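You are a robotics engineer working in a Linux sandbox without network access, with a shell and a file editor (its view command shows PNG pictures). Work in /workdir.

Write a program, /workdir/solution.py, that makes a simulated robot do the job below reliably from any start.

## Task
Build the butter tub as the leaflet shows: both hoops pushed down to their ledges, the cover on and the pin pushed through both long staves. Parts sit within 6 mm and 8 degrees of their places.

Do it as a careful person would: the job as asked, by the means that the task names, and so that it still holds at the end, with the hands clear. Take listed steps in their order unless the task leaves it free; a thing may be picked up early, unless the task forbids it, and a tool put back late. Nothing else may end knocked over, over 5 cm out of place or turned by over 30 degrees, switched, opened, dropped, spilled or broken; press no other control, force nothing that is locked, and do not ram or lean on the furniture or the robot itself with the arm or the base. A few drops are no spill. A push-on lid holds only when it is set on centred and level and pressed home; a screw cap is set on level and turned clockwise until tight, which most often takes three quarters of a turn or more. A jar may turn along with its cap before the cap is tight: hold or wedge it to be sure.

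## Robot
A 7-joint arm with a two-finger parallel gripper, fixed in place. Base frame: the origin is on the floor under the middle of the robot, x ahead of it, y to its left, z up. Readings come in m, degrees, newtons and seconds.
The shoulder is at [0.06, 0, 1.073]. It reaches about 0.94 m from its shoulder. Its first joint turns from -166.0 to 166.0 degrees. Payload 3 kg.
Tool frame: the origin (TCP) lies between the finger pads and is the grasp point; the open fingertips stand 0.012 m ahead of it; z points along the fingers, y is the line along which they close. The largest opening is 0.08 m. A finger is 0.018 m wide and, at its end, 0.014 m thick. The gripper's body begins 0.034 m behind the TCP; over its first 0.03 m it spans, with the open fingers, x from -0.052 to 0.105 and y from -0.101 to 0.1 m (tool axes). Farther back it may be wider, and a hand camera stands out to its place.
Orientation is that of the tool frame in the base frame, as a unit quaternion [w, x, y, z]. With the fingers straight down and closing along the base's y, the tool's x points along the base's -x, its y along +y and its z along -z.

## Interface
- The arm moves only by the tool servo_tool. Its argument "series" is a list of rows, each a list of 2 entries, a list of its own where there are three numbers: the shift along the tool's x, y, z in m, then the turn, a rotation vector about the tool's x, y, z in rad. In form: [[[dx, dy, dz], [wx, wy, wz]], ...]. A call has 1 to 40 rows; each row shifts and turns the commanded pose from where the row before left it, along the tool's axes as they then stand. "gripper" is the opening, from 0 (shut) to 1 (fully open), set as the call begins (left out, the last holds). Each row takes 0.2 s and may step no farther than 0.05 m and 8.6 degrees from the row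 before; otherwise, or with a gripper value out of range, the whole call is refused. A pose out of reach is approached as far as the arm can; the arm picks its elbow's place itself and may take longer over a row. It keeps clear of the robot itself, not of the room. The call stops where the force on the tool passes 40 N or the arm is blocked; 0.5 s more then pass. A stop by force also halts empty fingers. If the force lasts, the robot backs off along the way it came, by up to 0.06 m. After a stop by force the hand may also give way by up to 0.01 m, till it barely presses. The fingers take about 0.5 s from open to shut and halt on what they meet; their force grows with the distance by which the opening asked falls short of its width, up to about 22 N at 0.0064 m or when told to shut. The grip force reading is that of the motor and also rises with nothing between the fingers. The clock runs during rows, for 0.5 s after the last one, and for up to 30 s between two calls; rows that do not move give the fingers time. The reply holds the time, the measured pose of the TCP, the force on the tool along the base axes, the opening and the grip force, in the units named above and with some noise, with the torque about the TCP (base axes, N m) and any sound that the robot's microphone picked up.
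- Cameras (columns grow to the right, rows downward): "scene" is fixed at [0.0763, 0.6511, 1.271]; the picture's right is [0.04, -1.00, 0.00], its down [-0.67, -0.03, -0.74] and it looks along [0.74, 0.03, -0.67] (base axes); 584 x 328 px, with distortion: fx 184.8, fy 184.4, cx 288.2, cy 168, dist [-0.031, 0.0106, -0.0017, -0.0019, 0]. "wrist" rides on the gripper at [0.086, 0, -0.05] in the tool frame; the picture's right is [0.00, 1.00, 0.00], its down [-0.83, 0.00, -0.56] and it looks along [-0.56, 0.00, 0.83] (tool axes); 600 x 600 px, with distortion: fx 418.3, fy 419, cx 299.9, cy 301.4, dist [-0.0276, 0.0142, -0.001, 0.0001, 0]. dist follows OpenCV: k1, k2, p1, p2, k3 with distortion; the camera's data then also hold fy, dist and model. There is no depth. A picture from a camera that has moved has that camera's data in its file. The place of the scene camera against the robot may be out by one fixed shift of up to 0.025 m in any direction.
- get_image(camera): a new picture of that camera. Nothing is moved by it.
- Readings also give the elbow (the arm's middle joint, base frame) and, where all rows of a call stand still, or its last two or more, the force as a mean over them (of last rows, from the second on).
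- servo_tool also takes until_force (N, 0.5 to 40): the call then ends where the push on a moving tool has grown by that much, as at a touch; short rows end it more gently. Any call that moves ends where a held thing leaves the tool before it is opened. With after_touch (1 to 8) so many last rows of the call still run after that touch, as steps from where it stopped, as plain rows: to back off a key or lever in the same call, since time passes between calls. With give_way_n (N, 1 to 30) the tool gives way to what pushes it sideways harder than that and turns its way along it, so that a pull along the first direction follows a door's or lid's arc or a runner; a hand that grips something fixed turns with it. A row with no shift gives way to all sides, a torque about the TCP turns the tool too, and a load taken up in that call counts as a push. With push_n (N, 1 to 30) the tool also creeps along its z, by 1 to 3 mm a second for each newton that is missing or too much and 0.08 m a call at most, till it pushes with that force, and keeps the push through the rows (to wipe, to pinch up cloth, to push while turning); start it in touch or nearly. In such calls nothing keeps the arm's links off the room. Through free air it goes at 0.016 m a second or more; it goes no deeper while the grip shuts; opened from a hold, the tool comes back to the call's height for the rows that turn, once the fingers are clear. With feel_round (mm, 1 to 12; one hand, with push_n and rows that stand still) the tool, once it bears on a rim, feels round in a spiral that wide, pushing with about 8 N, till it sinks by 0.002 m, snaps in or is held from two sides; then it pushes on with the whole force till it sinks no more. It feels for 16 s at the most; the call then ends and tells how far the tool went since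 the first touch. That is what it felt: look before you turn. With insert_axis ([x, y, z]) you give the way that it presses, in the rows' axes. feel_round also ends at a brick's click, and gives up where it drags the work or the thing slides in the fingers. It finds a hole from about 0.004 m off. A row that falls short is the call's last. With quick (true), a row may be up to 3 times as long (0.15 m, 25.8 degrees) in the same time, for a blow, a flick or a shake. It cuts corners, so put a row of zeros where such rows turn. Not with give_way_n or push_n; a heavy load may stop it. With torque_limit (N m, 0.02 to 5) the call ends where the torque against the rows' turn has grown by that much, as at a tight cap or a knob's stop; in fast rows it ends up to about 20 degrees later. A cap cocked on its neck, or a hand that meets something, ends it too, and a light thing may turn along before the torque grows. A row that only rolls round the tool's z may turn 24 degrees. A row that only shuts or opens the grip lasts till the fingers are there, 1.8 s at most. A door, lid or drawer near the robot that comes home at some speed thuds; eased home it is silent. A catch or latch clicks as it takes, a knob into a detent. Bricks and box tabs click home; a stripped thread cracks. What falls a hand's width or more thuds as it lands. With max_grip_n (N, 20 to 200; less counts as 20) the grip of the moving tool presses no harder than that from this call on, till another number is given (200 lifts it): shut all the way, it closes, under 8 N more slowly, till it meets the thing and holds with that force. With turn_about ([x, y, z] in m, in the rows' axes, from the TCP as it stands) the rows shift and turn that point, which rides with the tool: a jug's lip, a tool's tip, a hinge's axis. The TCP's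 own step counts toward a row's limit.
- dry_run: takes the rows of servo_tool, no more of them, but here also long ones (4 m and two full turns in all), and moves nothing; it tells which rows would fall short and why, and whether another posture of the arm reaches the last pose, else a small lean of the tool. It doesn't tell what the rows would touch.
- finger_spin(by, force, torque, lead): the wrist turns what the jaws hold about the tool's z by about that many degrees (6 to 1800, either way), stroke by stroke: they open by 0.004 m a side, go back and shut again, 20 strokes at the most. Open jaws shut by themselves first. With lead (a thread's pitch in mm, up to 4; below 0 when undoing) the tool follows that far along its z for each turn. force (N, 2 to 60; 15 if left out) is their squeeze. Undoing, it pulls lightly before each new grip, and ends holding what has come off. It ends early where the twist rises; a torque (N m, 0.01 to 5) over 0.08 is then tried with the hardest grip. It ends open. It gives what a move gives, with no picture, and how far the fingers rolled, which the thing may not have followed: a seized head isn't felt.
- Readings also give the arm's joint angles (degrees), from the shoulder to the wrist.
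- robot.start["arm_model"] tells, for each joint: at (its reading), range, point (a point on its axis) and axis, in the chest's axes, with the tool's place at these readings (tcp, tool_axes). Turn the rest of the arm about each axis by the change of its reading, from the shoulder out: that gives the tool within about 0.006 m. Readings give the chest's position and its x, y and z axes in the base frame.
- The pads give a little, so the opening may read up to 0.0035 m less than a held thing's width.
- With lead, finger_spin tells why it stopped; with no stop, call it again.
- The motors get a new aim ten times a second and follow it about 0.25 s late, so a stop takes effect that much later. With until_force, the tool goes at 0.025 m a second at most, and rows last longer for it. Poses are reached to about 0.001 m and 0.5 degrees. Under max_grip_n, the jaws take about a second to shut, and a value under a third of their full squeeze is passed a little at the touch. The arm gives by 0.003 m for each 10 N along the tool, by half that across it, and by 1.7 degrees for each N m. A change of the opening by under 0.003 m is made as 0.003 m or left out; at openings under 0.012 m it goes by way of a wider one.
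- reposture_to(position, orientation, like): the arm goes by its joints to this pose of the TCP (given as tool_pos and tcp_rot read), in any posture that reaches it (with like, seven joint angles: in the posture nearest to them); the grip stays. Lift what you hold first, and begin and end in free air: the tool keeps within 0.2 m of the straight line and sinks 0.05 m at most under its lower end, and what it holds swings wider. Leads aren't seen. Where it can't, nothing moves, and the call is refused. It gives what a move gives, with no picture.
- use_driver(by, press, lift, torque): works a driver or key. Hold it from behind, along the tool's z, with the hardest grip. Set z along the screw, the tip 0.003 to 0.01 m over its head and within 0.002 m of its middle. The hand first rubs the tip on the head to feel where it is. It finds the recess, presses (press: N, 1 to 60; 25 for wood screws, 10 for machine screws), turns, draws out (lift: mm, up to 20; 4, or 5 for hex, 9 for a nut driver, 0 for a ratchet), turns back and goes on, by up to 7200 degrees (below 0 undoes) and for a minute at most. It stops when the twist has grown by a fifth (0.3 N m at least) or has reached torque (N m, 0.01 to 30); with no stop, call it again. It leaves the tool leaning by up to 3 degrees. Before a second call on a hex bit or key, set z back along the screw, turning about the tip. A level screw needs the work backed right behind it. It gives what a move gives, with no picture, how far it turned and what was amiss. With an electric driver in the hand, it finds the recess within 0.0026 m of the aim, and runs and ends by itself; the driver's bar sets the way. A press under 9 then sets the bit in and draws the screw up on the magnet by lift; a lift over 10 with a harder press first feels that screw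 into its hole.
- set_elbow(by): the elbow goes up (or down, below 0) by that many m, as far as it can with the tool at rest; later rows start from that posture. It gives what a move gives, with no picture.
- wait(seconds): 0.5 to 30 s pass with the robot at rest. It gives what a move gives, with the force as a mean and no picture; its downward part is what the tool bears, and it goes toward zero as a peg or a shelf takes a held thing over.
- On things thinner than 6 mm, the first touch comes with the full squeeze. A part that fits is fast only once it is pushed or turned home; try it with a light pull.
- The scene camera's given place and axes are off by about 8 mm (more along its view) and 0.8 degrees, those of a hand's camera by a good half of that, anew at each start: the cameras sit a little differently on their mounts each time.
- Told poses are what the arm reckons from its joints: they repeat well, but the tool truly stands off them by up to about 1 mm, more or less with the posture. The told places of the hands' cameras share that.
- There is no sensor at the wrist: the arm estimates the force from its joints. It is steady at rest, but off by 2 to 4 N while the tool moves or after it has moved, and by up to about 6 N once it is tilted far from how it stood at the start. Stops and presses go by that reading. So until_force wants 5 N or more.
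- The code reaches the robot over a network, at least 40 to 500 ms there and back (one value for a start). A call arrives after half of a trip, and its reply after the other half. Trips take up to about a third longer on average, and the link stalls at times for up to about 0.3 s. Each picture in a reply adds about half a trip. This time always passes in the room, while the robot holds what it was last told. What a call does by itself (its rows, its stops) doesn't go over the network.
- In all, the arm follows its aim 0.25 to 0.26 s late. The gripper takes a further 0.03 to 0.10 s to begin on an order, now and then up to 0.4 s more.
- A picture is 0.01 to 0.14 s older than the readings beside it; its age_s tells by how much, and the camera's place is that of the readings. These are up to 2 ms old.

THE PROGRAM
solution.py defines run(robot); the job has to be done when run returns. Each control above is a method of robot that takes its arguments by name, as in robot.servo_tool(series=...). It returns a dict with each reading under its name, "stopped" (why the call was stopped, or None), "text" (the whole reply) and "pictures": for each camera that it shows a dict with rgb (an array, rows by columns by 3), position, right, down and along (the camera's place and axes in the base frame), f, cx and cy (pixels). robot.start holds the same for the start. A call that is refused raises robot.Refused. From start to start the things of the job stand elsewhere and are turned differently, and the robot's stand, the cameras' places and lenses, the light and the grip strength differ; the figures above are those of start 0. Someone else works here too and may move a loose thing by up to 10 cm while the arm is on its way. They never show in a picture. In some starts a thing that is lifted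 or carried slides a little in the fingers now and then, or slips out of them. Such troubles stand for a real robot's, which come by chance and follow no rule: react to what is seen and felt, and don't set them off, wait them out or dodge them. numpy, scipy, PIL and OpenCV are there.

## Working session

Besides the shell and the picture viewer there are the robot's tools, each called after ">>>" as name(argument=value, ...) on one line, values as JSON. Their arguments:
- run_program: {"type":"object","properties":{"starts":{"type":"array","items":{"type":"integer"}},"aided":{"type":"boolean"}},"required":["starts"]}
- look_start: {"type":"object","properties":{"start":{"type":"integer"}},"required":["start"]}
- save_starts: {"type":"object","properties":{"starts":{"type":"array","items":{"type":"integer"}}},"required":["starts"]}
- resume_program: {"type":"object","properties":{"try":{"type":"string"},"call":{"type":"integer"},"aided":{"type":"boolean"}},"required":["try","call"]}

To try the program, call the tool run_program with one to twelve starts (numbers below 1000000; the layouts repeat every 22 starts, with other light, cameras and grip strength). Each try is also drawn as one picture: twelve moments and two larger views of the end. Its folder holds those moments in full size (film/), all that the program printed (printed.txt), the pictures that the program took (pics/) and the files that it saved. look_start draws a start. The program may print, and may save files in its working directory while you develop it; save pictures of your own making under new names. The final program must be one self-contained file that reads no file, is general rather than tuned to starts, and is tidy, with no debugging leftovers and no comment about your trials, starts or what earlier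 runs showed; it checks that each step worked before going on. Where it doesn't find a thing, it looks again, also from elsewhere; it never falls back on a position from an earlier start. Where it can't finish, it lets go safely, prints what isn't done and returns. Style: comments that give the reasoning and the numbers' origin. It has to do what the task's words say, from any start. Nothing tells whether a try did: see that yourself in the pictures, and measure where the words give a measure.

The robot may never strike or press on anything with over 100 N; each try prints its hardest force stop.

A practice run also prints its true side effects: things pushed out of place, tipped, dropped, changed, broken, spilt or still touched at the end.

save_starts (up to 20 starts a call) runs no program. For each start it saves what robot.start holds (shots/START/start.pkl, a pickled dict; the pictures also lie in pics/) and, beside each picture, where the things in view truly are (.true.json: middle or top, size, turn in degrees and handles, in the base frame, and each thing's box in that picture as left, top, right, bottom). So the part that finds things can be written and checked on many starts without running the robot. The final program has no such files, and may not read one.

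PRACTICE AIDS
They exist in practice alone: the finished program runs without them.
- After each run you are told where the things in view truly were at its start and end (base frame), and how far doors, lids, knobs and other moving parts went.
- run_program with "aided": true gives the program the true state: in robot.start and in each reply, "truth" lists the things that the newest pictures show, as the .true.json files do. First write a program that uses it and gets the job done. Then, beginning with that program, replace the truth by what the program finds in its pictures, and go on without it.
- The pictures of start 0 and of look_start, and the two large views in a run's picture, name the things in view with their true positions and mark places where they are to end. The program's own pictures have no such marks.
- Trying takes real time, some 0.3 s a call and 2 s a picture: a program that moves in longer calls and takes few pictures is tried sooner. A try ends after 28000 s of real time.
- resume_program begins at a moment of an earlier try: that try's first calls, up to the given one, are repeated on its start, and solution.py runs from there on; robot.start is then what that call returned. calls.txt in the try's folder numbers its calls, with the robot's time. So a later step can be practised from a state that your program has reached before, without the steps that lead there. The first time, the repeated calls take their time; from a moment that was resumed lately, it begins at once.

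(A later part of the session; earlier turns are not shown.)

```bash
cd /workdir/dev; ls -la . src ex; wc -l src/*.py; cat src/10_geometry.py src/20_parts.py
```

```text
.:
total 116
drwxr-xr-x 4 agent agent 4096 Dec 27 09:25 .
drwxr-xr-x 7 agent agent 4096 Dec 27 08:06 ..
-rw-r--r-- 1 agent agent  176 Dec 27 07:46 D1.npy
-rw-r--r-- 1 agent agent 1150 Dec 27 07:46 ba.py
-rw-r--r-- 1 agent agent  267 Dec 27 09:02 build.py
-rw-r--r-- 1 agent agent 1395 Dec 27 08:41 cal.py
-rw-r--r-- 1 agent agent 1994 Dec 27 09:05 devkit.py
drwxr-xr-x 2 agent agent 4096 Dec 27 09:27 ex
-rw-r--r-- 1 agent agent 2811 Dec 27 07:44 explib.py
-rw-r--r-- 1 agent agent 4026 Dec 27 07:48 gfit.py
-rw-r--r-- 1 agent agent 2111 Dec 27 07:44 kin.py
-rw-r--r-- 1 agent agent 5202 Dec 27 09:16 lib.py
-rw-r--r-- 1 agent agent  761 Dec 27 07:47 m1.py
-rw-r--r-- 1 agent agent 1590 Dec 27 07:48 m2.py
-rw-r--r-- 1 agent agent 1716 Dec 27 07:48 m3.py
-rw-r--r-- 1 agent agent 1673 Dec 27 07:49 m4.py
-rw-r--r-- 1 agent agent  821 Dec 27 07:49 m5.py
-rw-r--r-- 1 agent agent 2642 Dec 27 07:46 meas.py
-rw-r--r-- 1 agent agent  835 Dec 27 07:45 mont.py
-rw-r--r-- 1 agent agent 1285 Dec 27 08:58 o1.txt
-rw-r--r-- 1 agent agent  623 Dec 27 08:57 o2.txt
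-rw-r--r-- 1 agent agent 1382 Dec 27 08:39 ref.py
drwxr-xr-x 2 agent agent 4096 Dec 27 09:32 src
-rw-r--r-- 1 agent agent  900 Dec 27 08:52 st.py
-rw-r--r-- 1 agent agent  772 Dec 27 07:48 stave.pkl
-rw-r--r-- 1 agent agent 1762 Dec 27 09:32 t.py
-rw-r--r-- 1 agent agent 1086 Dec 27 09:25 t2.py
-rw-r--r-- 1 agent agent  443 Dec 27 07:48 tub.pkl

ex:
total 24
drwxr-xr-x 2 agent agent 4096 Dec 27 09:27 .
drwxr-xr-x 4 agent agent 4096 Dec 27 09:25 ..
-rw-r--r-- 1 agent agent  466 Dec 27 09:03 e1.py
-rw-r--r-- 1 agent agent 3314 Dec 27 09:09 e2.py
-rw-r--r-- 1 agent agent 3297 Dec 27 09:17 e3.py
-rw-r--r-- 1 agent agent 2777 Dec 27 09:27 e4.py

src:
total 124
drwxr-xr-x 2 agent agent  4096 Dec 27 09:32 .
drwxr-xr-x 4 agent agent  4096 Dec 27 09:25 ..
-rw-r--r-- 1 agent agent  5915 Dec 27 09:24 10_geometry.py
-rw-r--r-- 1 agent agent  9888 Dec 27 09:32 20_parts.py
-rw-r--r-- 1 agent agent  5305 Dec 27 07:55 30_arm.py
-rw-r--r-- 1 agent agent 13634 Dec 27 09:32 40_vision.py
-rw-r--r-- 1 agent agent 22702 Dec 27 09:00 50_finding.py
-rw-r--r-- 1 agent agent  7521 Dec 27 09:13 60_motion.py
-rw-r--r-- 1 agent agent  9285 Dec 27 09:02 70_scene.py
-rw-r--r-- 1 agent agent 13817 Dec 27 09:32 80_grasps.py
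-rw-r--r-- 1 agent agent  9151 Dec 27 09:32 82_places.py
  180 src/10_geometry.py
  201 src/20_parts.py
  120 src/30_arm.py
  276 src/40_vision.py
  437 src/50_finding.py
  169 src/60_motion.py
  178 src/70_scene.py
  291 src/80_grasps.py
  154 src/82_places.py
 2006 total
from functools import cached_property, lru_cache
from itertools import product

import cv2
import numpy as np
from scipy.spatial.transform import Rotation

# ------------------------------------------------------------------ geometry
# Lengths are in m and angles in rad unless a name says otherwise. A pose is a
# 4 x 4 matrix. A box is a 5 x 3 array: its three axes, its middle, its half sizes.

MM = 0.001
DEG = np.pi / 180
UP = np.array([0.0, 0.0, 1.0])
norm = np.linalg.norm


def unit(v):
    v = np.asarray(v, float)
    return v / (norm(v, axis=-1, keepdims=True) + 1e-12)


def dot(a, b):
    return np.einsum("...i,...i->...", a, b)


def rot(axis, angle):
    """Rotation matrices about x, y or z (axis 0, 1, 2)."""
    angle = np.asarray(angle, float)
    i, j = (axis + 1) % 3, (axis + 2) % 3
    R = np.zeros(angle.shape + (3, 3))
    R[..., axis, axis] = 1
    R[..., i, i] = R[..., j, j] = np.cos(angle)
    R[..., j, i] = np.sin(angle)
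    R[..., i, j] = -R[..., j, i]
    return R


def from_rotvec(w):
    return Rotation.from_rotvec(w).as_matrix()


def to_rotvec(R):
    return Rotation.from_matrix(R).as_rotvec()


def axes(z, x):
    """The right-handed frame with this z, and its x as near to the given x as can be."""
    z = unit(z)
    y = unit(np.cross(z, x))
    return np.stack([np.cross(y, z), y, z + 0 * y], -1)


def pose(R=np.eye(3), p=(0, 0, 0)):
    R, p = np.asarray(R, float), np.asarray(p, float)
    T = np.zeros(np.broadcast_shapes(R.shape[:-2], p.shape[:-1]) + (4, 4))
    T[..., :3, :3], T[..., :3, 3], T[..., 3, 3] = R, p, 1
    return T


def inv(T):
    Rt = np.swapaxes(T[..., :3, :3], -1, -2)
    return pose(Rt, -(Rt @ T[..., :3, 3:])[..., 0])


def apply(T, points):
    return np.asarray(points, float) @ np.swapaxes(T[..., :3, :3], -1, -2) + (
        T[:3, 3] if T.ndim == 2 else T[..., None, :3, 3])


def shifted(T, by):
    return pose(T[..., :3, :3], T[..., :3, 3] + by)


def heading(v):
    return np.arctan2(v[..., 1], v[..., 0])


def level_dir(angle):
    return rot(2, angle)[..., 0]


def angle_between(a, b):
    return np.arccos(np.clip(dot(unit(a), unit(b)), -1, 1))


def apart(A, B):
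    """Distance and angle between two poses."""
    return norm(A[:3, 3] - B[:3, 3]), norm(to_rotvec(A[:3, :3].T @ B[:3, :3]))


def between(A, B, step, turn):
    """Poses on the straight way from A to B (A left out), at most step and turn apart."""
    w = to_rotvec(A[:3, :3].T @ B[:3, :3])
    way = B[:3, 3] - A[:3, 3]
    n = int(max(1, np.ceil(norm(way) / step), np.ceil(norm(w) / turn)))
    f = np.arange(1, n + 1)[:, None] / n
    return pose(A[:3, :3] @ from_rotvec(f * w), A[:3, 3] + f * way)


def box(x, y, z):
    """A box from its spans along x, y and z in mm."""
    lo, hi = np.sort(np.array([x, y, z], float).T, 0) * MM
    return np.vstack([np.eye(3), (lo + hi) / 2, (hi - lo) / 2])


def placed(T, boxes):
    """Boxes (n) carried by one pose or by many: the result is (..., n, 5, 3)."""
    out = boxes @ np.swapaxes(T[..., None, :3, :3], -1, -2)
    out[..., 3, :] += T[..., None, :3, 3]
    out[..., 4, :] = boxes[..., 4, :]
    return out


def grown(boxes, by):
    out = boxes.copy()
    out[..., 4, :] += by
    return out


SIGNS = np.array([[x, y, z] for x in (-1, 1) for y in (-1, 1) for z in (-1, 1)], float)
NO_BOXES = np.zeros((0, 5, 3))


def corners(boxes):
    return boxes[..., 3:4, :] + (SIGNS * boxes[..., 4:5, :]) @ boxes[..., :3, :]


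def point_gaps(points, boxes):
    """Distance of each point (n) from each box (m), 0 inside: (n, m)."""
    local = points @ boxes[:, :3].reshape(-1, 3).T - dot(boxes[:, :3], boxes[:, 3:4]).ravel()
    out = np.maximum(np.abs(local) - boxes[:, 4].ravel(), 0).reshape(len(points), len(boxes), 3)
    return np.sqrt(dot(out, out))


def pair_gaps(a, b):
    """Gap between boxes a[i] and b[i] by the 15 separating axes; below 0 where they overlap."""
    R = a[:, :3] @ np.swapaxes(b[:, :3], 1, 2)
    A = np.abs(R)
    t = dot(a[:, :3], (b[:, 3] - a[:, 3])[:, None])
    ha, hb = a[:, 4], b[:, 4]
    best = np.maximum((np.abs(t) - ha - dot(A, hb[:, None])).max(1),
                      (np.abs((t[:, None] @ R)[:, 0]) - hb - (ha[:, None] @ A)[:, 0]).max(1))
    i, j = [1, 2, 0], [2, 0, 1]
    reach = np.abs(t[:, j, None] * R[:, i] - t[:, i, None] * R[:, j])
    width = (ha[:, i, None] * A[:, j] + ha[:, j, None] * A[:, i]
             + hb[:, None, i] * A[:, :, j] + hb[:, None, j] * A[:, :, i])
    length = np.sqrt(np.maximum(1 - R * R, 0))
    crossed = np.where(length > 0.05, (reach - width) / np.maximum(length, 0.05), -np.inf)
    return np.maximum(best, crossed.max((1, 2)))


def gaps(moving, fixed, far=0.03):
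    """For each moving box, the gap to the nearest fixed box, cut off at far."""
    flat = moving.reshape(-1, 5, 3)
    out = np.full(len(flat), float(far))
    for s in range(0, len(flat), 4000):
        a = flat[s:s + 4000]
        reach = norm(a[:, 4], axis=1) + far
        lo, hi = (a[:, 3] - reach[:, None]).min(0), (a[:, 3] + reach[:, None]).max(0)
        span = (np.abs(fixed[:, :3]) * fixed[:, 4, :, None]).sum(1)
        b = fixed[((fixed[:, 3] + span > lo) & (fixed[:, 3] - span < hi)).all(1)]
        i, j = np.nonzero(point_gaps(a[:, 3], b) < reach[:, None])
        if len(i):
            np.minimum.at(out, s + i, pair_gaps(a[i], b[j]))
    return out.reshape(moving.shape[:-2])


def hidden(eye, points, boxes):
    """Which points have one of the boxes between them and the eye."""
    if not len(boxes) or not len(points):
        return np.zeros(len(points), bool)
    start = dot(boxes[:, :3], eye - boxes[:, 3:4])
    way = ((points - eye) @ boxes[:, :3].reshape(-1, 3).T).reshape(len(points), -1, 3)
    way = 1 / np.where(np.abs(way) < 1e-9, 1e-9, way)
    mid, half = -start * way, boxes[:, 4] * np.abs(way)
    enter, leave = (mid - half).max(2), (mid + half).min(2)
    return ((enter < leave) & (enter < 1) & (leave > 0)).any(1)


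# ------------------------------------------------------------------ the kit
# Sizes in mm, measured by fitting these same outlines to close pictures of the parts.


def loft(rings, caps=True):
    """Edges (start, end and both face normals) of a solid stacked from counter-clockwise rings along z."""
    S = np.asarray(rings, float) * MM
    nxt = np.roll(S, -1, 1)
    side = unit(np.cross(unit(nxt[1:] - S[:-1]), unit(S[1:] - nxt[:-1])))
    cap = np.tile(UP, (1, S.shape[1], 1))
    faces = np.concatenate([-cap if caps else side[:1], side, cap])
    groups = ((S, S[:-1]), (nxt, S[1:]), (faces[:-1], side), (faces[1:], np.roll(side, 1, 1)))
    return np.stack([np.concatenate([g.reshape(-1, 3) for g in group]) for group in groups], 1)


def outline(ring, z, inward=False):
    """The top edge of an upright wall; inward where the wall faces the ring's middle."""
    A = np.c_[ring, np.full(len(ring), z)] * MM
    B = np.roll(A, -1, 0)
    wall = np.cross(unit(B - A), UP)
    return np.stack([A, B, np.tile(UP, (len(A), 1)), -wall if inward else wall], 1)


def circle(radius, n=48, phase=0.0):
    return radius * level_dir(phase + np.arange(n) * 2 * np.pi / n)[:, :2]


def rectangle(x, y):
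    return np.array([(x[0], y[0]), (x[1], y[0]), (x[1], y[1]), (x[0], y[1])], float)


def at_height(ring, z):
    return np.c_[ring, np.full(len(ring), z)]


def carried(T, edges):
    return np.concatenate([apply(T, edges[:, :2]), edges[:, 2:] @ T[:3, :3].T], 1)


def ring_boxes(inner, outer, z, n=20):
    half = (inner + outer) / 2 * np.tan(np.pi / n)
    return placed(pose(rot(2, np.arange(n) * 2 * np.pi / n)),
                  np.array([box((inner, outer), (-half, half), z)]))[:, 0]


def disc_boxes(apothem, z, n=10):
    """A regular polygon as the union of the strips between its opposite sides."""
    half = apothem * np.tan(np.pi / n)
    return placed(pose(rot(2, np.arange(n // 2) * 2 * np.pi / n)),
                  np.array([box((-apothem, apothem), (-half, half), z)]))[:, 0]


class Shape:
    """A part's edges as sample points, the boxes round it, and boxes within it that hide its far edges."""

    def __init__(self, name, edges, boxes, core=NO_BOXES, step=0.006):
        self.name, self.boxes, self.core = name, np.array(boxes), np.array(core)
        edges = np.concatenate(edges)
        length = norm(edges[:, 1] - edges[:, 0], axis=1)
        bend = angle_between(edges[:, 2], edges[:, 3])
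        keep = (length > 1.5 * MM) & (bend > 2 * DEG)
        edges, length, bend = edges[keep], length[keep], bend[keep]
        count = np.maximum(1, np.round(length / step)).astype(int)
        e = np.repeat(np.arange(len(edges)), count)
        f = np.concatenate([(np.arange(c) + 0.5) / c for c in count])[:, None]
        self.points = edges[e, 0] + f * (edges[e, 1] - edges[e, 0])
        self.along = unit(edges[e, 1] - edges[e, 0])
        self.normals = edges[e, 2:]
        self.length = (length / count)[e]
        # The facets of a round surface show only where they form its outline.
        self.crease = bend[e] > 32 * DEG
        tips = corners(self.boxes).reshape(-1, 3)
        self.middle = (tips.min(0) + tips.max(0)) / 2
        self.size = norm(tips - self.middle, axis=1).max()


def stave_shape(name, height):
    """Origin: foot of the flat inner face. x points out of the tub and z up the stave."""
    def section(z, thick, cut=0.0, inner=0.0):
        # The sides are bevelled by 18 degrees (ten staves); the outer face is an arc.
        corner = thick - 3.1 * (56 + thick) / 70
        half = [17.5 + 0.325 * x - cut for x in (inner, corner)]
        arc = [(thick - (thick - corner) * s * s, half[1] * s, z) for s in np.linspace(-1, 1, 5)]
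        return [(inner, half[0], z), (inner, -half[0], z)] + arc

    edges = [loft([section(0, 12.7, 2.7, 2.3), section(5.5, 14), section(52, 14), section(55, 11),
                   section(95, 11), section(98, 8), section(height - 5, 8), section(height, 6)])]
    if name == "long stave":
        for x, sign in ((0, -1), (8, 1)):
            rim = outline(circle(HOLE_RADIUS / MM, 12), 0, inward=True)
            edges.append(carried(pose(axes((sign, 0, 0), UP), (x * MM, 0, HOLE_HEIGHT)), rim))
    steps = ((14, 21, (0, 55)), (11, 20, (55, 98)), (8, 19.2, (98, height)))
    shape = Shape(name, edges, [box((0, t), (-w, w), z) for t, w, z in steps],
                  [box((0.4, t - 3.2), (-17.3, 17.3), (max(z[0] - 3, 5), z[1] - 3)) for t, _, z in steps])
    shape.height = height * MM
    # For rough searches: some points on the sharp edges, and the straight edges that a line
    # in space may be, each with the number of turns to try about it.
    lengthwise = np.flatnonzero(shape.crease & (np.abs(shape.along[:, 2]) > 0.95))
    crosswise = np.flatnonzero(shape.crease & (np.abs(shape.along[:, 1]) > 0.9)
                               & (np.abs(np.abs(shape.points[:, 1]) - 0.011) < 0.006))
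    crosswise = crosswise[np.abs(shape.points[crosswise, 2] - shape.middle[2]) > 0.058]
    shape.sparse = np.r_[lengthwise[::3], crosswise]
    y = shape.points[shape.sparse, 1]
    side = np.arange(len(y)) < len(lengthwise[::3])
    shape.regions = np.float32([side & (y > 0), side & (y < 0), ~side]).T
    runs = [((0, 17.5, 3), (0, 17.5, height)), ((10.9, 21, 5), (10.9, 21, 52)), ((8, 20.1, 55), (8, 20.1, 95)),
            ((11.5, 21.2, 5), (7.5, 20, 95)), ((11.5, 21.2, 5), (4, 19, height)), ((5.2, 19.2, 98), (5.2, 19.2, height))]
    shape.anchors = [(*(np.array(run) * (MM, side * MM, MM)), 48) for run in runs for side in (-1, 1)]
    shape.anchors += [(*(np.array([(x, -18, z), (x, 18, z)]) * MM), 120)
                      for x, z in ((2, 0), (11, 3), (11, 53), (8, 96), (2, height))]
    return shape


def hoop_shape(name, inner):
    """Origin: middle of the lower rim. The wall is 4.5 mm thick and 17 mm high."""
    outer = inner + 4.5
    rims = np.concatenate([outline(circle(outer), 17), outline(circle(inner), 17, inward=True)])
    lower = carried(pose(rot(0, np.pi), (0, 0, 17 * MM)), rims)
    shape = Shape(name, [rims, lower], ring_boxes(inner, outer, (0, 17)),
                  ring_boxes(inner + 1, outer - 1.5, (1, 16)), step=0.009)
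    shape.radius = (inner + outer) / 2 * MM
    return shape


def cover_shape():
    """Origin: middle of the plug's underside. x runs along the handle, from flat to flat."""
    first = np.arccos(53.4 / 62.9)
    angles = np.linspace(first, np.pi - first, 15)
    rim = 62.9 * level_dir(np.r_[angles, angles + np.pi])[:, :2]
    handle = rectangle((-39.5, 39.5), (-7.4, 7.4))
    edges = [loft([at_height(rim, 8), at_height(rim, 17)]),
             loft([at_height(handle, 17), at_height(handle, 32)], caps=False)]
    grip = box((-39.5, 39.5), (-7.4, 7.4), (17, 32))
    boxes = [grip, box((-53.4, 53.4), (-40, 40), (0, 17)), box((-42, 42), (-54, 54), (0, 17)),
             box((-25, 25), (-62, 62), (8, 17))]
    core = [grown(grip, -0.5 * MM), box((-52, 52), (-33, 33), (9, 16.5)), box((-33, 33), (-52, 52), (9, 16.5))]
    return Shape("cover", edges, boxes, core, step=0.008)


def pin_shape():
    """Origin: the tip. z runs to the head."""
    profile = ((3, 0), (5, 5), (5, 145), (9.9, 145.01), (9.9, 171.5))
    return Shape("pin", [loft([at_height(circle(r, 20), z) for r, z in profile])],
                 [box((-5, 5), (-5, 5), (0, 145)), box((-9.5, 9.5), (-9.5, 9.5), (145, 171.5))],
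                 [box((-3.3, 3.3), (-3.3, 3.3), (1, 146)), box((-6.8, 6.8), (-6.8, 6.8), (145.5, 171))])


def bottom_shape(rim):
    """Origin: middle of the underside. x points at one of the ten flats of the floor."""
    floor = circle(53.1 / np.cos(np.pi / 10), 10, np.pi / 10)
    edges = [outline(floor, 26), outline(circle(74.5), 28), outline(circle(71.05), 28, inward=True)]
    return Shape("tub bottom", edges if rim else edges[:1],
                 np.concatenate([ring_boxes(71, 74.5, (0, 28)), disc_boxes(54.5, (0, 26))]),
                 disc_boxes(51, (0, 25)), step=0.008)


def board_shape():
    """Origin: on the board's face where the tub belongs. The two racks lie toward -x."""
    edges = [outline(rectangle((-430, 430), (-215, 115)), -1.8)]     # below its eased corner
    boxes = [box((-430, 430), (-215, 115), (-12, 0))]
    for y in RACK_ROWS:
        edges.append(outline(rectangle((-400, -130), (y - 31, y + 31)), RACK_HEIGHT))
        boxes.append(box((-400, -130), (y - 31, y + 31), (0, RACK_HEIGHT)))
        edges += [outline(rectangle((x - 8, x + 8), (y - 23.5, y + 23.5)), RACK_HEIGHT, inward=True)
                  for x in RACK_SLOTS]
    boxes += [box((x - 6, x + 6), (-176, -146), (0, 23)) for x in (-47, 30)]     # the pin's rests
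    # Between its slots a rack is solid.
    ends = np.r_[-400, np.add.outer(RACK_SLOTS, (-8, 8)).ravel(), -130].reshape(-1, 2)
    core = [box(x, (y - 31, y + 31), (0, RACK_HEIGHT)) for x in ends for y in RACK_ROWS]
    return Shape("board", edges, boxes, grown(np.array(boxes[:1] + core), -MM), step=0.012)


RACK_ROWS, RACK_SLOTS, RACK_HEIGHT = (5, -135), (-375, -320, -265, -210, -155), 21.5
BOARD_THICKNESS = 0.010
HOLE_HEIGHT, HOLE_RADIUS = 0.160, 0.0065
SHORT, LONG = stave_shape("short stave", 125), stave_shape("long stave", 180)
LIGHT_HOOP, DARK_HOOP = hoop_shape("light hoop", 66.6), hoop_shape("dark hoop", 63.6)
BOTTOM, FLOOR = bottom_shape(rim=True), bottom_shape(rim=False)
COVER, PIN, BOARD = cover_shape(), pin_shape(), board_shape()


class Part:
    """A shape and the pose at which it was last seen."""

    def __init__(self, shape, T, score=0.0):
        self.shape, self.T, self.score = shape, T, score
        self.gain = self.lead = self.shown = 0.0

    @property
    def boxes(self):
        return placed(self.T, self.shape.boxes)

    @property
    def middle(self):
        return apply(self.T, self.shape.middle)


def boxes_of(parts):
    return np.concatenate([NO_BOXES] + [part.boxes for part in parts])
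```

```bash
cd /workdir/dev; cat src/30_arm.py src/60_motion.py
```

```text
# ------------------------------------------------------------------ the arm's kinematics and bulk
# Link vectors with all joints at 0, as they follow from robot.start["arm_model"].

SHOULDER = np.array([0.06, 0.0, 1.073])
UPPER_ARM = np.array([0.0825, 0.0, 0.316])
FOREARM = np.array([-0.0825, 0.0, 0.384])
WRIST_TO_TCP = np.array([-0.088, 0.0, 0.207])
LIMITS = DEG * np.array([[-164, 164], [-99, 99], [-164, 164], [6, 174],
                         [-164, 164], [-33, 179], [-209, 119]], float)
FULL_OPENING = 0.08

# The hand in the tool frame. The outer spans are the data sheet's; the steps
# between them were measured in pictures of the hand.
HAND = np.array([
    box((-21, 21), (-101, 101), (-64, -34)),     # body, near the fingers
    box((-32, 32), (-104, 102), (-104, -64)),    # body, behind
    box((-52, -20), (-23, 23), (-95, -46)),      # box on its back
    box((72, 106), (-17, 17), (-85, -44)),       # camera
    box((30, 80), (-8, 8), (-108, -66)),         # camera's stalk
    box((-45, 45), (-102, 45), (-158, -100)),    # flange with its grip
])
WRIST_BULK = np.array([box((-132, 48), (-56, 56), (-82, 51))])
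FOREARM_BULK = np.array([box((-56, 56), (-60, 130), (-260, 53))])
# The robot's own column and the camera pole behind it, in the base frame.
ROBOT_BULK = np.array([box((-160, 160), (-150, 150), (600, 1200))])
# The wrist camera in the tool frame: its right, down and along axes and its place.
CAMERA = pose(axes((-0.56, 0, 0.83), (0, 1, 0)), (0.086, 0, -0.05))


def fingers(opening):
    """Each finger as three boxes: it is 14 mm thick at its end and 27 mm at its root."""
    y = opening / 2 / MM
    return np.array([box((-w, w), (s * y, s * (y + thick)), z) for s in (-1, 1)
                     for w, thick, z in ((9, 14, (0, 12)), (9.5, 18, (-12, 0)), (11, 27, (-34, -12)))])


def hand_boxes(opening):
    return np.concatenate([fingers(opening), HAND])


def chain(q):
    """The frames after each joint, and the places of elbow, wrist and TCP."""
    frames = [rot(2, q[..., 0])]
    for joint, axis in enumerate((1, 2, 1, 2, 1, 2), 1):
        frames.append(frames[-1] @ rot(axis, q[..., joint]))
    elbow = SHOULDER + frames[2] @ UPPER_ARM
    wrist = elbow + frames[3] @ FOREARM
    return frames, elbow, wrist, wrist + frames[5] @ WRIST_TO_TCP


def tool_pose(q):
    frames, _, _, tcp = chain(q)
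    return pose(frames[6], tcp)


def link_boxes(q):
    frames, _, wrist, _ = chain(q)
    return np.concatenate([placed(pose(frames[5], wrist), WRIST_BULK),
                           placed(pose(frames[4], wrist), FOREARM_BULK)], -3)


def joint_room(q):
    return np.minimum(q - LIMITS[:, 0], LIMITS[:, 1] - q)


def posture_cost(q):
    """Low for an upright elbow, far from the joints' stops and from full stretch (joint 4 at 27 degrees)."""
    return (0.5 * q[..., 2] ** 2 + 0.1 * q[..., 4] ** 2
            + 15 * (np.maximum(0, 0.35 - joint_room(q)) ** 2).sum(-1)
            + 8 * np.maximum(0, 55 * DEG - q[..., 3]) ** 2)


def postures(T, steps=110):
    """All postures that reach a pose, best first. For a given joint 7 the rest has a closed form."""
    q7 = np.linspace(*LIMITS[6], steps)
    R6 = T[:3, :3] @ rot(2, -q7)
    to_wrist = T[:3, 3] - R6 @ WRIST_TO_TCP - SHOULDER
    a, b = norm(UPPER_ARM), norm(FOREARM)
    straight = np.arctan2(UPPER_ARM[0], UPPER_ARM[2]) - np.arctan2(FOREARM[0], FOREARM[2])
    with np.errstate(invalid="ignore"):
        q4 = straight + np.arccos((dot(to_wrist, to_wrist) - a * a - b * b) / (2 * a * b))
        in4 = rot(1, -q4) @ UPPER_ARM + FOREARM
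        in6 = (to_wrist[:, None] @ R6)[:, 0]
        q5 = np.arcsin(-in6[:, 1] / in4[:, 0])
    k = np.tile(np.flatnonzero(np.isfinite(q5)), 2)
    q5 = q5[k]
    q5[len(k) // 2:] = -q5[len(k) // 2:] % (2 * np.pi) - np.pi
    q6 = np.arctan2(in4[k, 0] * np.cos(q5), in4[k, 2]) - np.arctan2(in6[k, 0], in6[k, 2])
    q6 = (q6 + np.pi / 2) % (2 * np.pi) - np.pi / 2
    R3 = R6[k] @ rot(1, -q6) @ rot(2, -q5) @ rot(1, -q4[k])
    q = np.concatenate([np.stack([
        np.arctan2(s * R3[:, 1, 2], s * R3[:, 0, 2]), s * np.arccos(np.clip(R3[:, 2, 2], -1, 1)),
        np.arctan2(s * R3[:, 2, 1], -s * R3[:, 2, 0]), q4[k], q5, q6, q7[k]], -1) for s in (1, -1)])
    q = q[(joint_room(q).min(1) > 6 * DEG) & (q[:, 3] > 36 * DEG) & (np.abs(q[:, 2]) < 75 * DEG)]
    return q[np.argsort(posture_cost(q))]


def follow(q, poses):
    """The postures along close-set poses by least joint motion, as the servo goes; None if it cannot."""
    out = []
    for T in poses:
        before = q
        for _ in range(6):
            frames, elbow, wrist, tcp = chain(q)
            E = T[:3, :3] @ frames[6].T
            error = np.r_[T[:3, 3] - tcp, (E - E.T)[[2, 0, 1], [1, 2, 0]] / 2]
            if norm(error) < 0.002:
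                break
            spin = np.array([F[:, 2 - k % 2] for k, F in enumerate(frames)])
            lever = tcp - np.array([SHOULDER, SHOULDER, SHOULDER, elbow, wrist, wrist, tcp])
            J = np.hstack([np.cross(spin, lever), spin]).T
            q = q + J.T @ np.linalg.solve(J @ J.T + 1e-4 * np.eye(6), error)
        else:
            return None
        if joint_room(q).min() < 2 * DEG or q[3] < 32 * DEG or np.abs(q - before).max() > 25 * DEG:
            return None
        out.append(q)
    return np.array(out)


# ------------------------------------------------------------------ moving the arm


class Trouble(Exception):
    """A step did not go as planned; the caller looks again and tries anew."""


class Arm:
    """The robot's controls in terms of poses in the base frame."""

    def __init__(self, robot):
        self.robot = robot
        self.mount = Mount()
        self.aim = np.eye(4)
        self.note(robot.start)

    def note(self, reply):
        w, x, y, z = reply["tcp_rot"]
        self.T = pose(Rotation.from_quat([x, y, z, w]).as_matrix(), reply["tool_pos"])
        self.q = np.array(reply["joint angles"]) * DEG
        self.opening = reply["finger_gap"]
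        self.force = np.array(reply.get("mean force", reply["force"]))
        self.stopped = reply["stopped"]
        # Rows count from the commanded pose, which the tool follows to within 1 mm and 0.5 degrees.
        if self.stopped or np.any(np.greater(apart(self.aim, self.T), (1.6 * MM, 0.8 * DEG))):
            self.aim = self.T

    def call(self, control, aim, **arguments):
        try:
            reply = getattr(self.robot, control)(**arguments)
        except self.robot.Refused as refusal:
            raise Trouble(f"{control} was refused: {refusal}") from refusal
        self.aim = aim
        self.note(reply)

    def servo(self, *goals, step=0.04, turn=8 * DEG, rest=0, **options):
        """Straight ways from goal to goal, in rows of 0.2 s, and so many rows at rest after them."""
        way = [self.aim]
        for goal in goals:
            way += list(between(way[-1], goal, step, turn))
        way = np.array(way + way[-1:] * rest)
        moves = inv(way[:-1]) @ way[1:]
        rows = np.stack([moves[:, :3, 3], to_rotvec(moves[:, :3, :3])], 1).round(7).tolist()
        for first in range(0, len(rows), 40):
            self.call("servo_tool", way[min(first + 40, len(rows))], series=rows[first:first + 40], **options)
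            if self.stopped:
                break

    def grip(self, opening, **options):
        self.servo(rest=1, gripper=float(np.clip(opening / FULL_OPENING, 0, 1)), **options)

    def swing(self, q):
        """Go by the joints. Pieces of 80 degrees at most keep the tool on the way that was checked."""
        start = self.q
        pieces = int(np.ceil(np.abs((q - start) * [1, 1, 1, 1, 1, 1, 0.5]).max() / (80 * DEG)))
        for k in range(1, pieces + 1):
            via = start + (q - start) * k / pieces
            T = tool_pose(via)
            x, y, z, w = Rotation.from_matrix(T[:3, :3]).as_quat().tolist()
            self.call("reposture_to", T, position=T[:3, 3].tolist(), orientation=[w, x, y, z],
                      like=(via / DEG).tolist())
            if self.stopped:
                raise Trouble(f"the arm was stopped on its way: {self.stopped}")

    def picture(self):
        return View(self.robot.get_image(camera="wrist")["pictures"]["wrist"], self.mount, self.opening)


def room_on_way(q, tool, obstacles, far=0.03):
    """The least gap of the tool's boxes and the wrist's links over a run of postures."""
    boxes = np.concatenate([placed(tool_pose(q), tool), link_boxes(q)], -3)
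    return gaps(boxes, obstacles, far).min()


def joint_line(a, b):
    n = int(np.ceil(np.abs(b - a).max() / (4 * DEG))) + 2
    return np.linspace(a, b, n)


def straight_way(q, goal, tool, obstacles, margin):
    """The postures of a straight servo move if it keeps the margin, or the gap it starts with; else None."""
    way = follow(q, between(tool_pose(q), goal, 0.02, 8 * DEG))
    if way is None:
        return None
    margin = min(margin, room_on_way(q, tool, obstacles) - 0.5 * MM, room_on_way(way[-1], tool, obstacles) - 0.5 * MM)
    return way if room_on_way(way, tool, obstacles) >= margin else None


def ways_up(q, tool, obstacles):
    """Postures that a straight move up from q reaches, lowest first; far out it also draws the hand in."""
    T = tool_pose(q)
    inward = unit((SHOULDER - T[:3, 3]) * [1, 1, 0])
    found = [q]
    for rise in (0.05, 0.1, 0.16, 0.22, 0.3):
        for pull in (0, 0.35, 0.8, -0.4):
            way = straight_way(q, shifted(T, rise * (UP + pull * inward)), tool, obstacles, 0.01)
            if way is not None:
                found.append(way[-1])
                break
    return found


def route(start, goal, tool, obstacles):
    """A clear way between two postures: [] for a straight move, else the postures between which to swing."""
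    way = straight_way(start, tool_pose(goal), tool, obstacles, 0.02)
    if way is not None and np.abs(way[-1] - goal)[3:].max() < 8 * DEG:
        return []
    ups, downs = ways_up(start, tool, obstacles), ways_up(goal, tool, obstacles)
    pairs = sorted(((i, j) for i in range(len(ups)) for j in range(len(downs))), key=sum)
    for i, j in pairs:
        if room_on_way(joint_line(ups[i], downs[j]), tool, obstacles, 0.05) > 0.035:
            return [ups[i], downs[j]]
    # Failing that, swing by way of a posture with the hand high, level and drawn in.
    for i, j in pairs[::-1][:4]:
        high = np.array([(start[0] + goal[0]) / 2, -10 * DEG, 0, 95 * DEG, 0, 95 * DEG, (start[6] + goal[6]) / 2])
        line = np.concatenate([joint_line(ups[i], high), joint_line(high, downs[j])])
        if room_on_way(line, tool, obstacles, 0.05) > 0.025:
            return [ups[i], high, downs[j]]
    return None


def travel(arm, q, goal, tool, obstacles):
    """Bring the tool to the goal pose in about the posture q."""
    stops = route(arm.q, q, tool, obstacles)
    if stops is None:
        raise Trouble("no clear way for the arm")
    if stops:
        if np.abs(stops[0] - arm.q).max() > 1e-6:
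            arm.servo(tool_pose(stops[0]))
        for stop in stops[1:]:
            if not arm.stopped:
                arm.swing(stop)
    if not arm.stopped and np.any(np.greater(apart(arm.T, goal), (1.5 * MM, 1 * DEG))):
        arm.servo(goal)
    if arm.stopped or apart(arm.T, goal)[0] > 6 * MM:
        raise Trouble(f"the arm did not get there: {arm.stopped}")


def viewpoints(arm, eye, target, tool, obstacles, rolls=None):
    """Postures that put the camera at the eye, looking at the target, the nearest first."""
    look = unit(target - eye)
    base = axes(look, np.cross(eye - SHOULDER, UP))
    found = []
    for roll in np.arange(-180, 180, 20) * DEG if rolls is None else rolls:
        T = pose(base @ rot(2, roll), eye) @ inv(CAMERA)
        q = postures(T)
        if len(q):
            cost = posture_cost(q) + 0.5 * np.abs((q - arm.q) * [1, 1, 1, 1, 1, 1, 0.6]).max(1)
            found.append((cost.min(), q[cost.argmin()], T))
    found.sort(key=lambda f: f[0])
    return (f for f in found if room_on_way(f[1], tool, obstacles) > 0.02)


def look(arm, eye, target, obstacles, rolls=None):
    """Take a picture from about this eye: nearer the robot or higher where it has to be. None if there is no way."""
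    tool = hand_boxes(arm.opening)
    inward = unit((SHOULDER - eye) * [1, 1, 0])
    for pull, rise in ((0, 0), (0, 0.04), (0.05, 0), (0.05, 0.06), (0.1, 0), (0.1, 0.1), (0.16, 0.03), (0.24, 0.03)):
        for _, (_, q, T) in zip(range(2), viewpoints(arm, eye + pull * inward + rise * UP, target, tool, obstacles, rolls)):
            try:
                travel(arm, q, T, tool, obstacles)
            except Trouble:
                continue
            # A picture may be 0.14 s older than its readings, so the hand has to be at rest.
            arm.servo(rest=1)
            return arm.picture()
    return None
```

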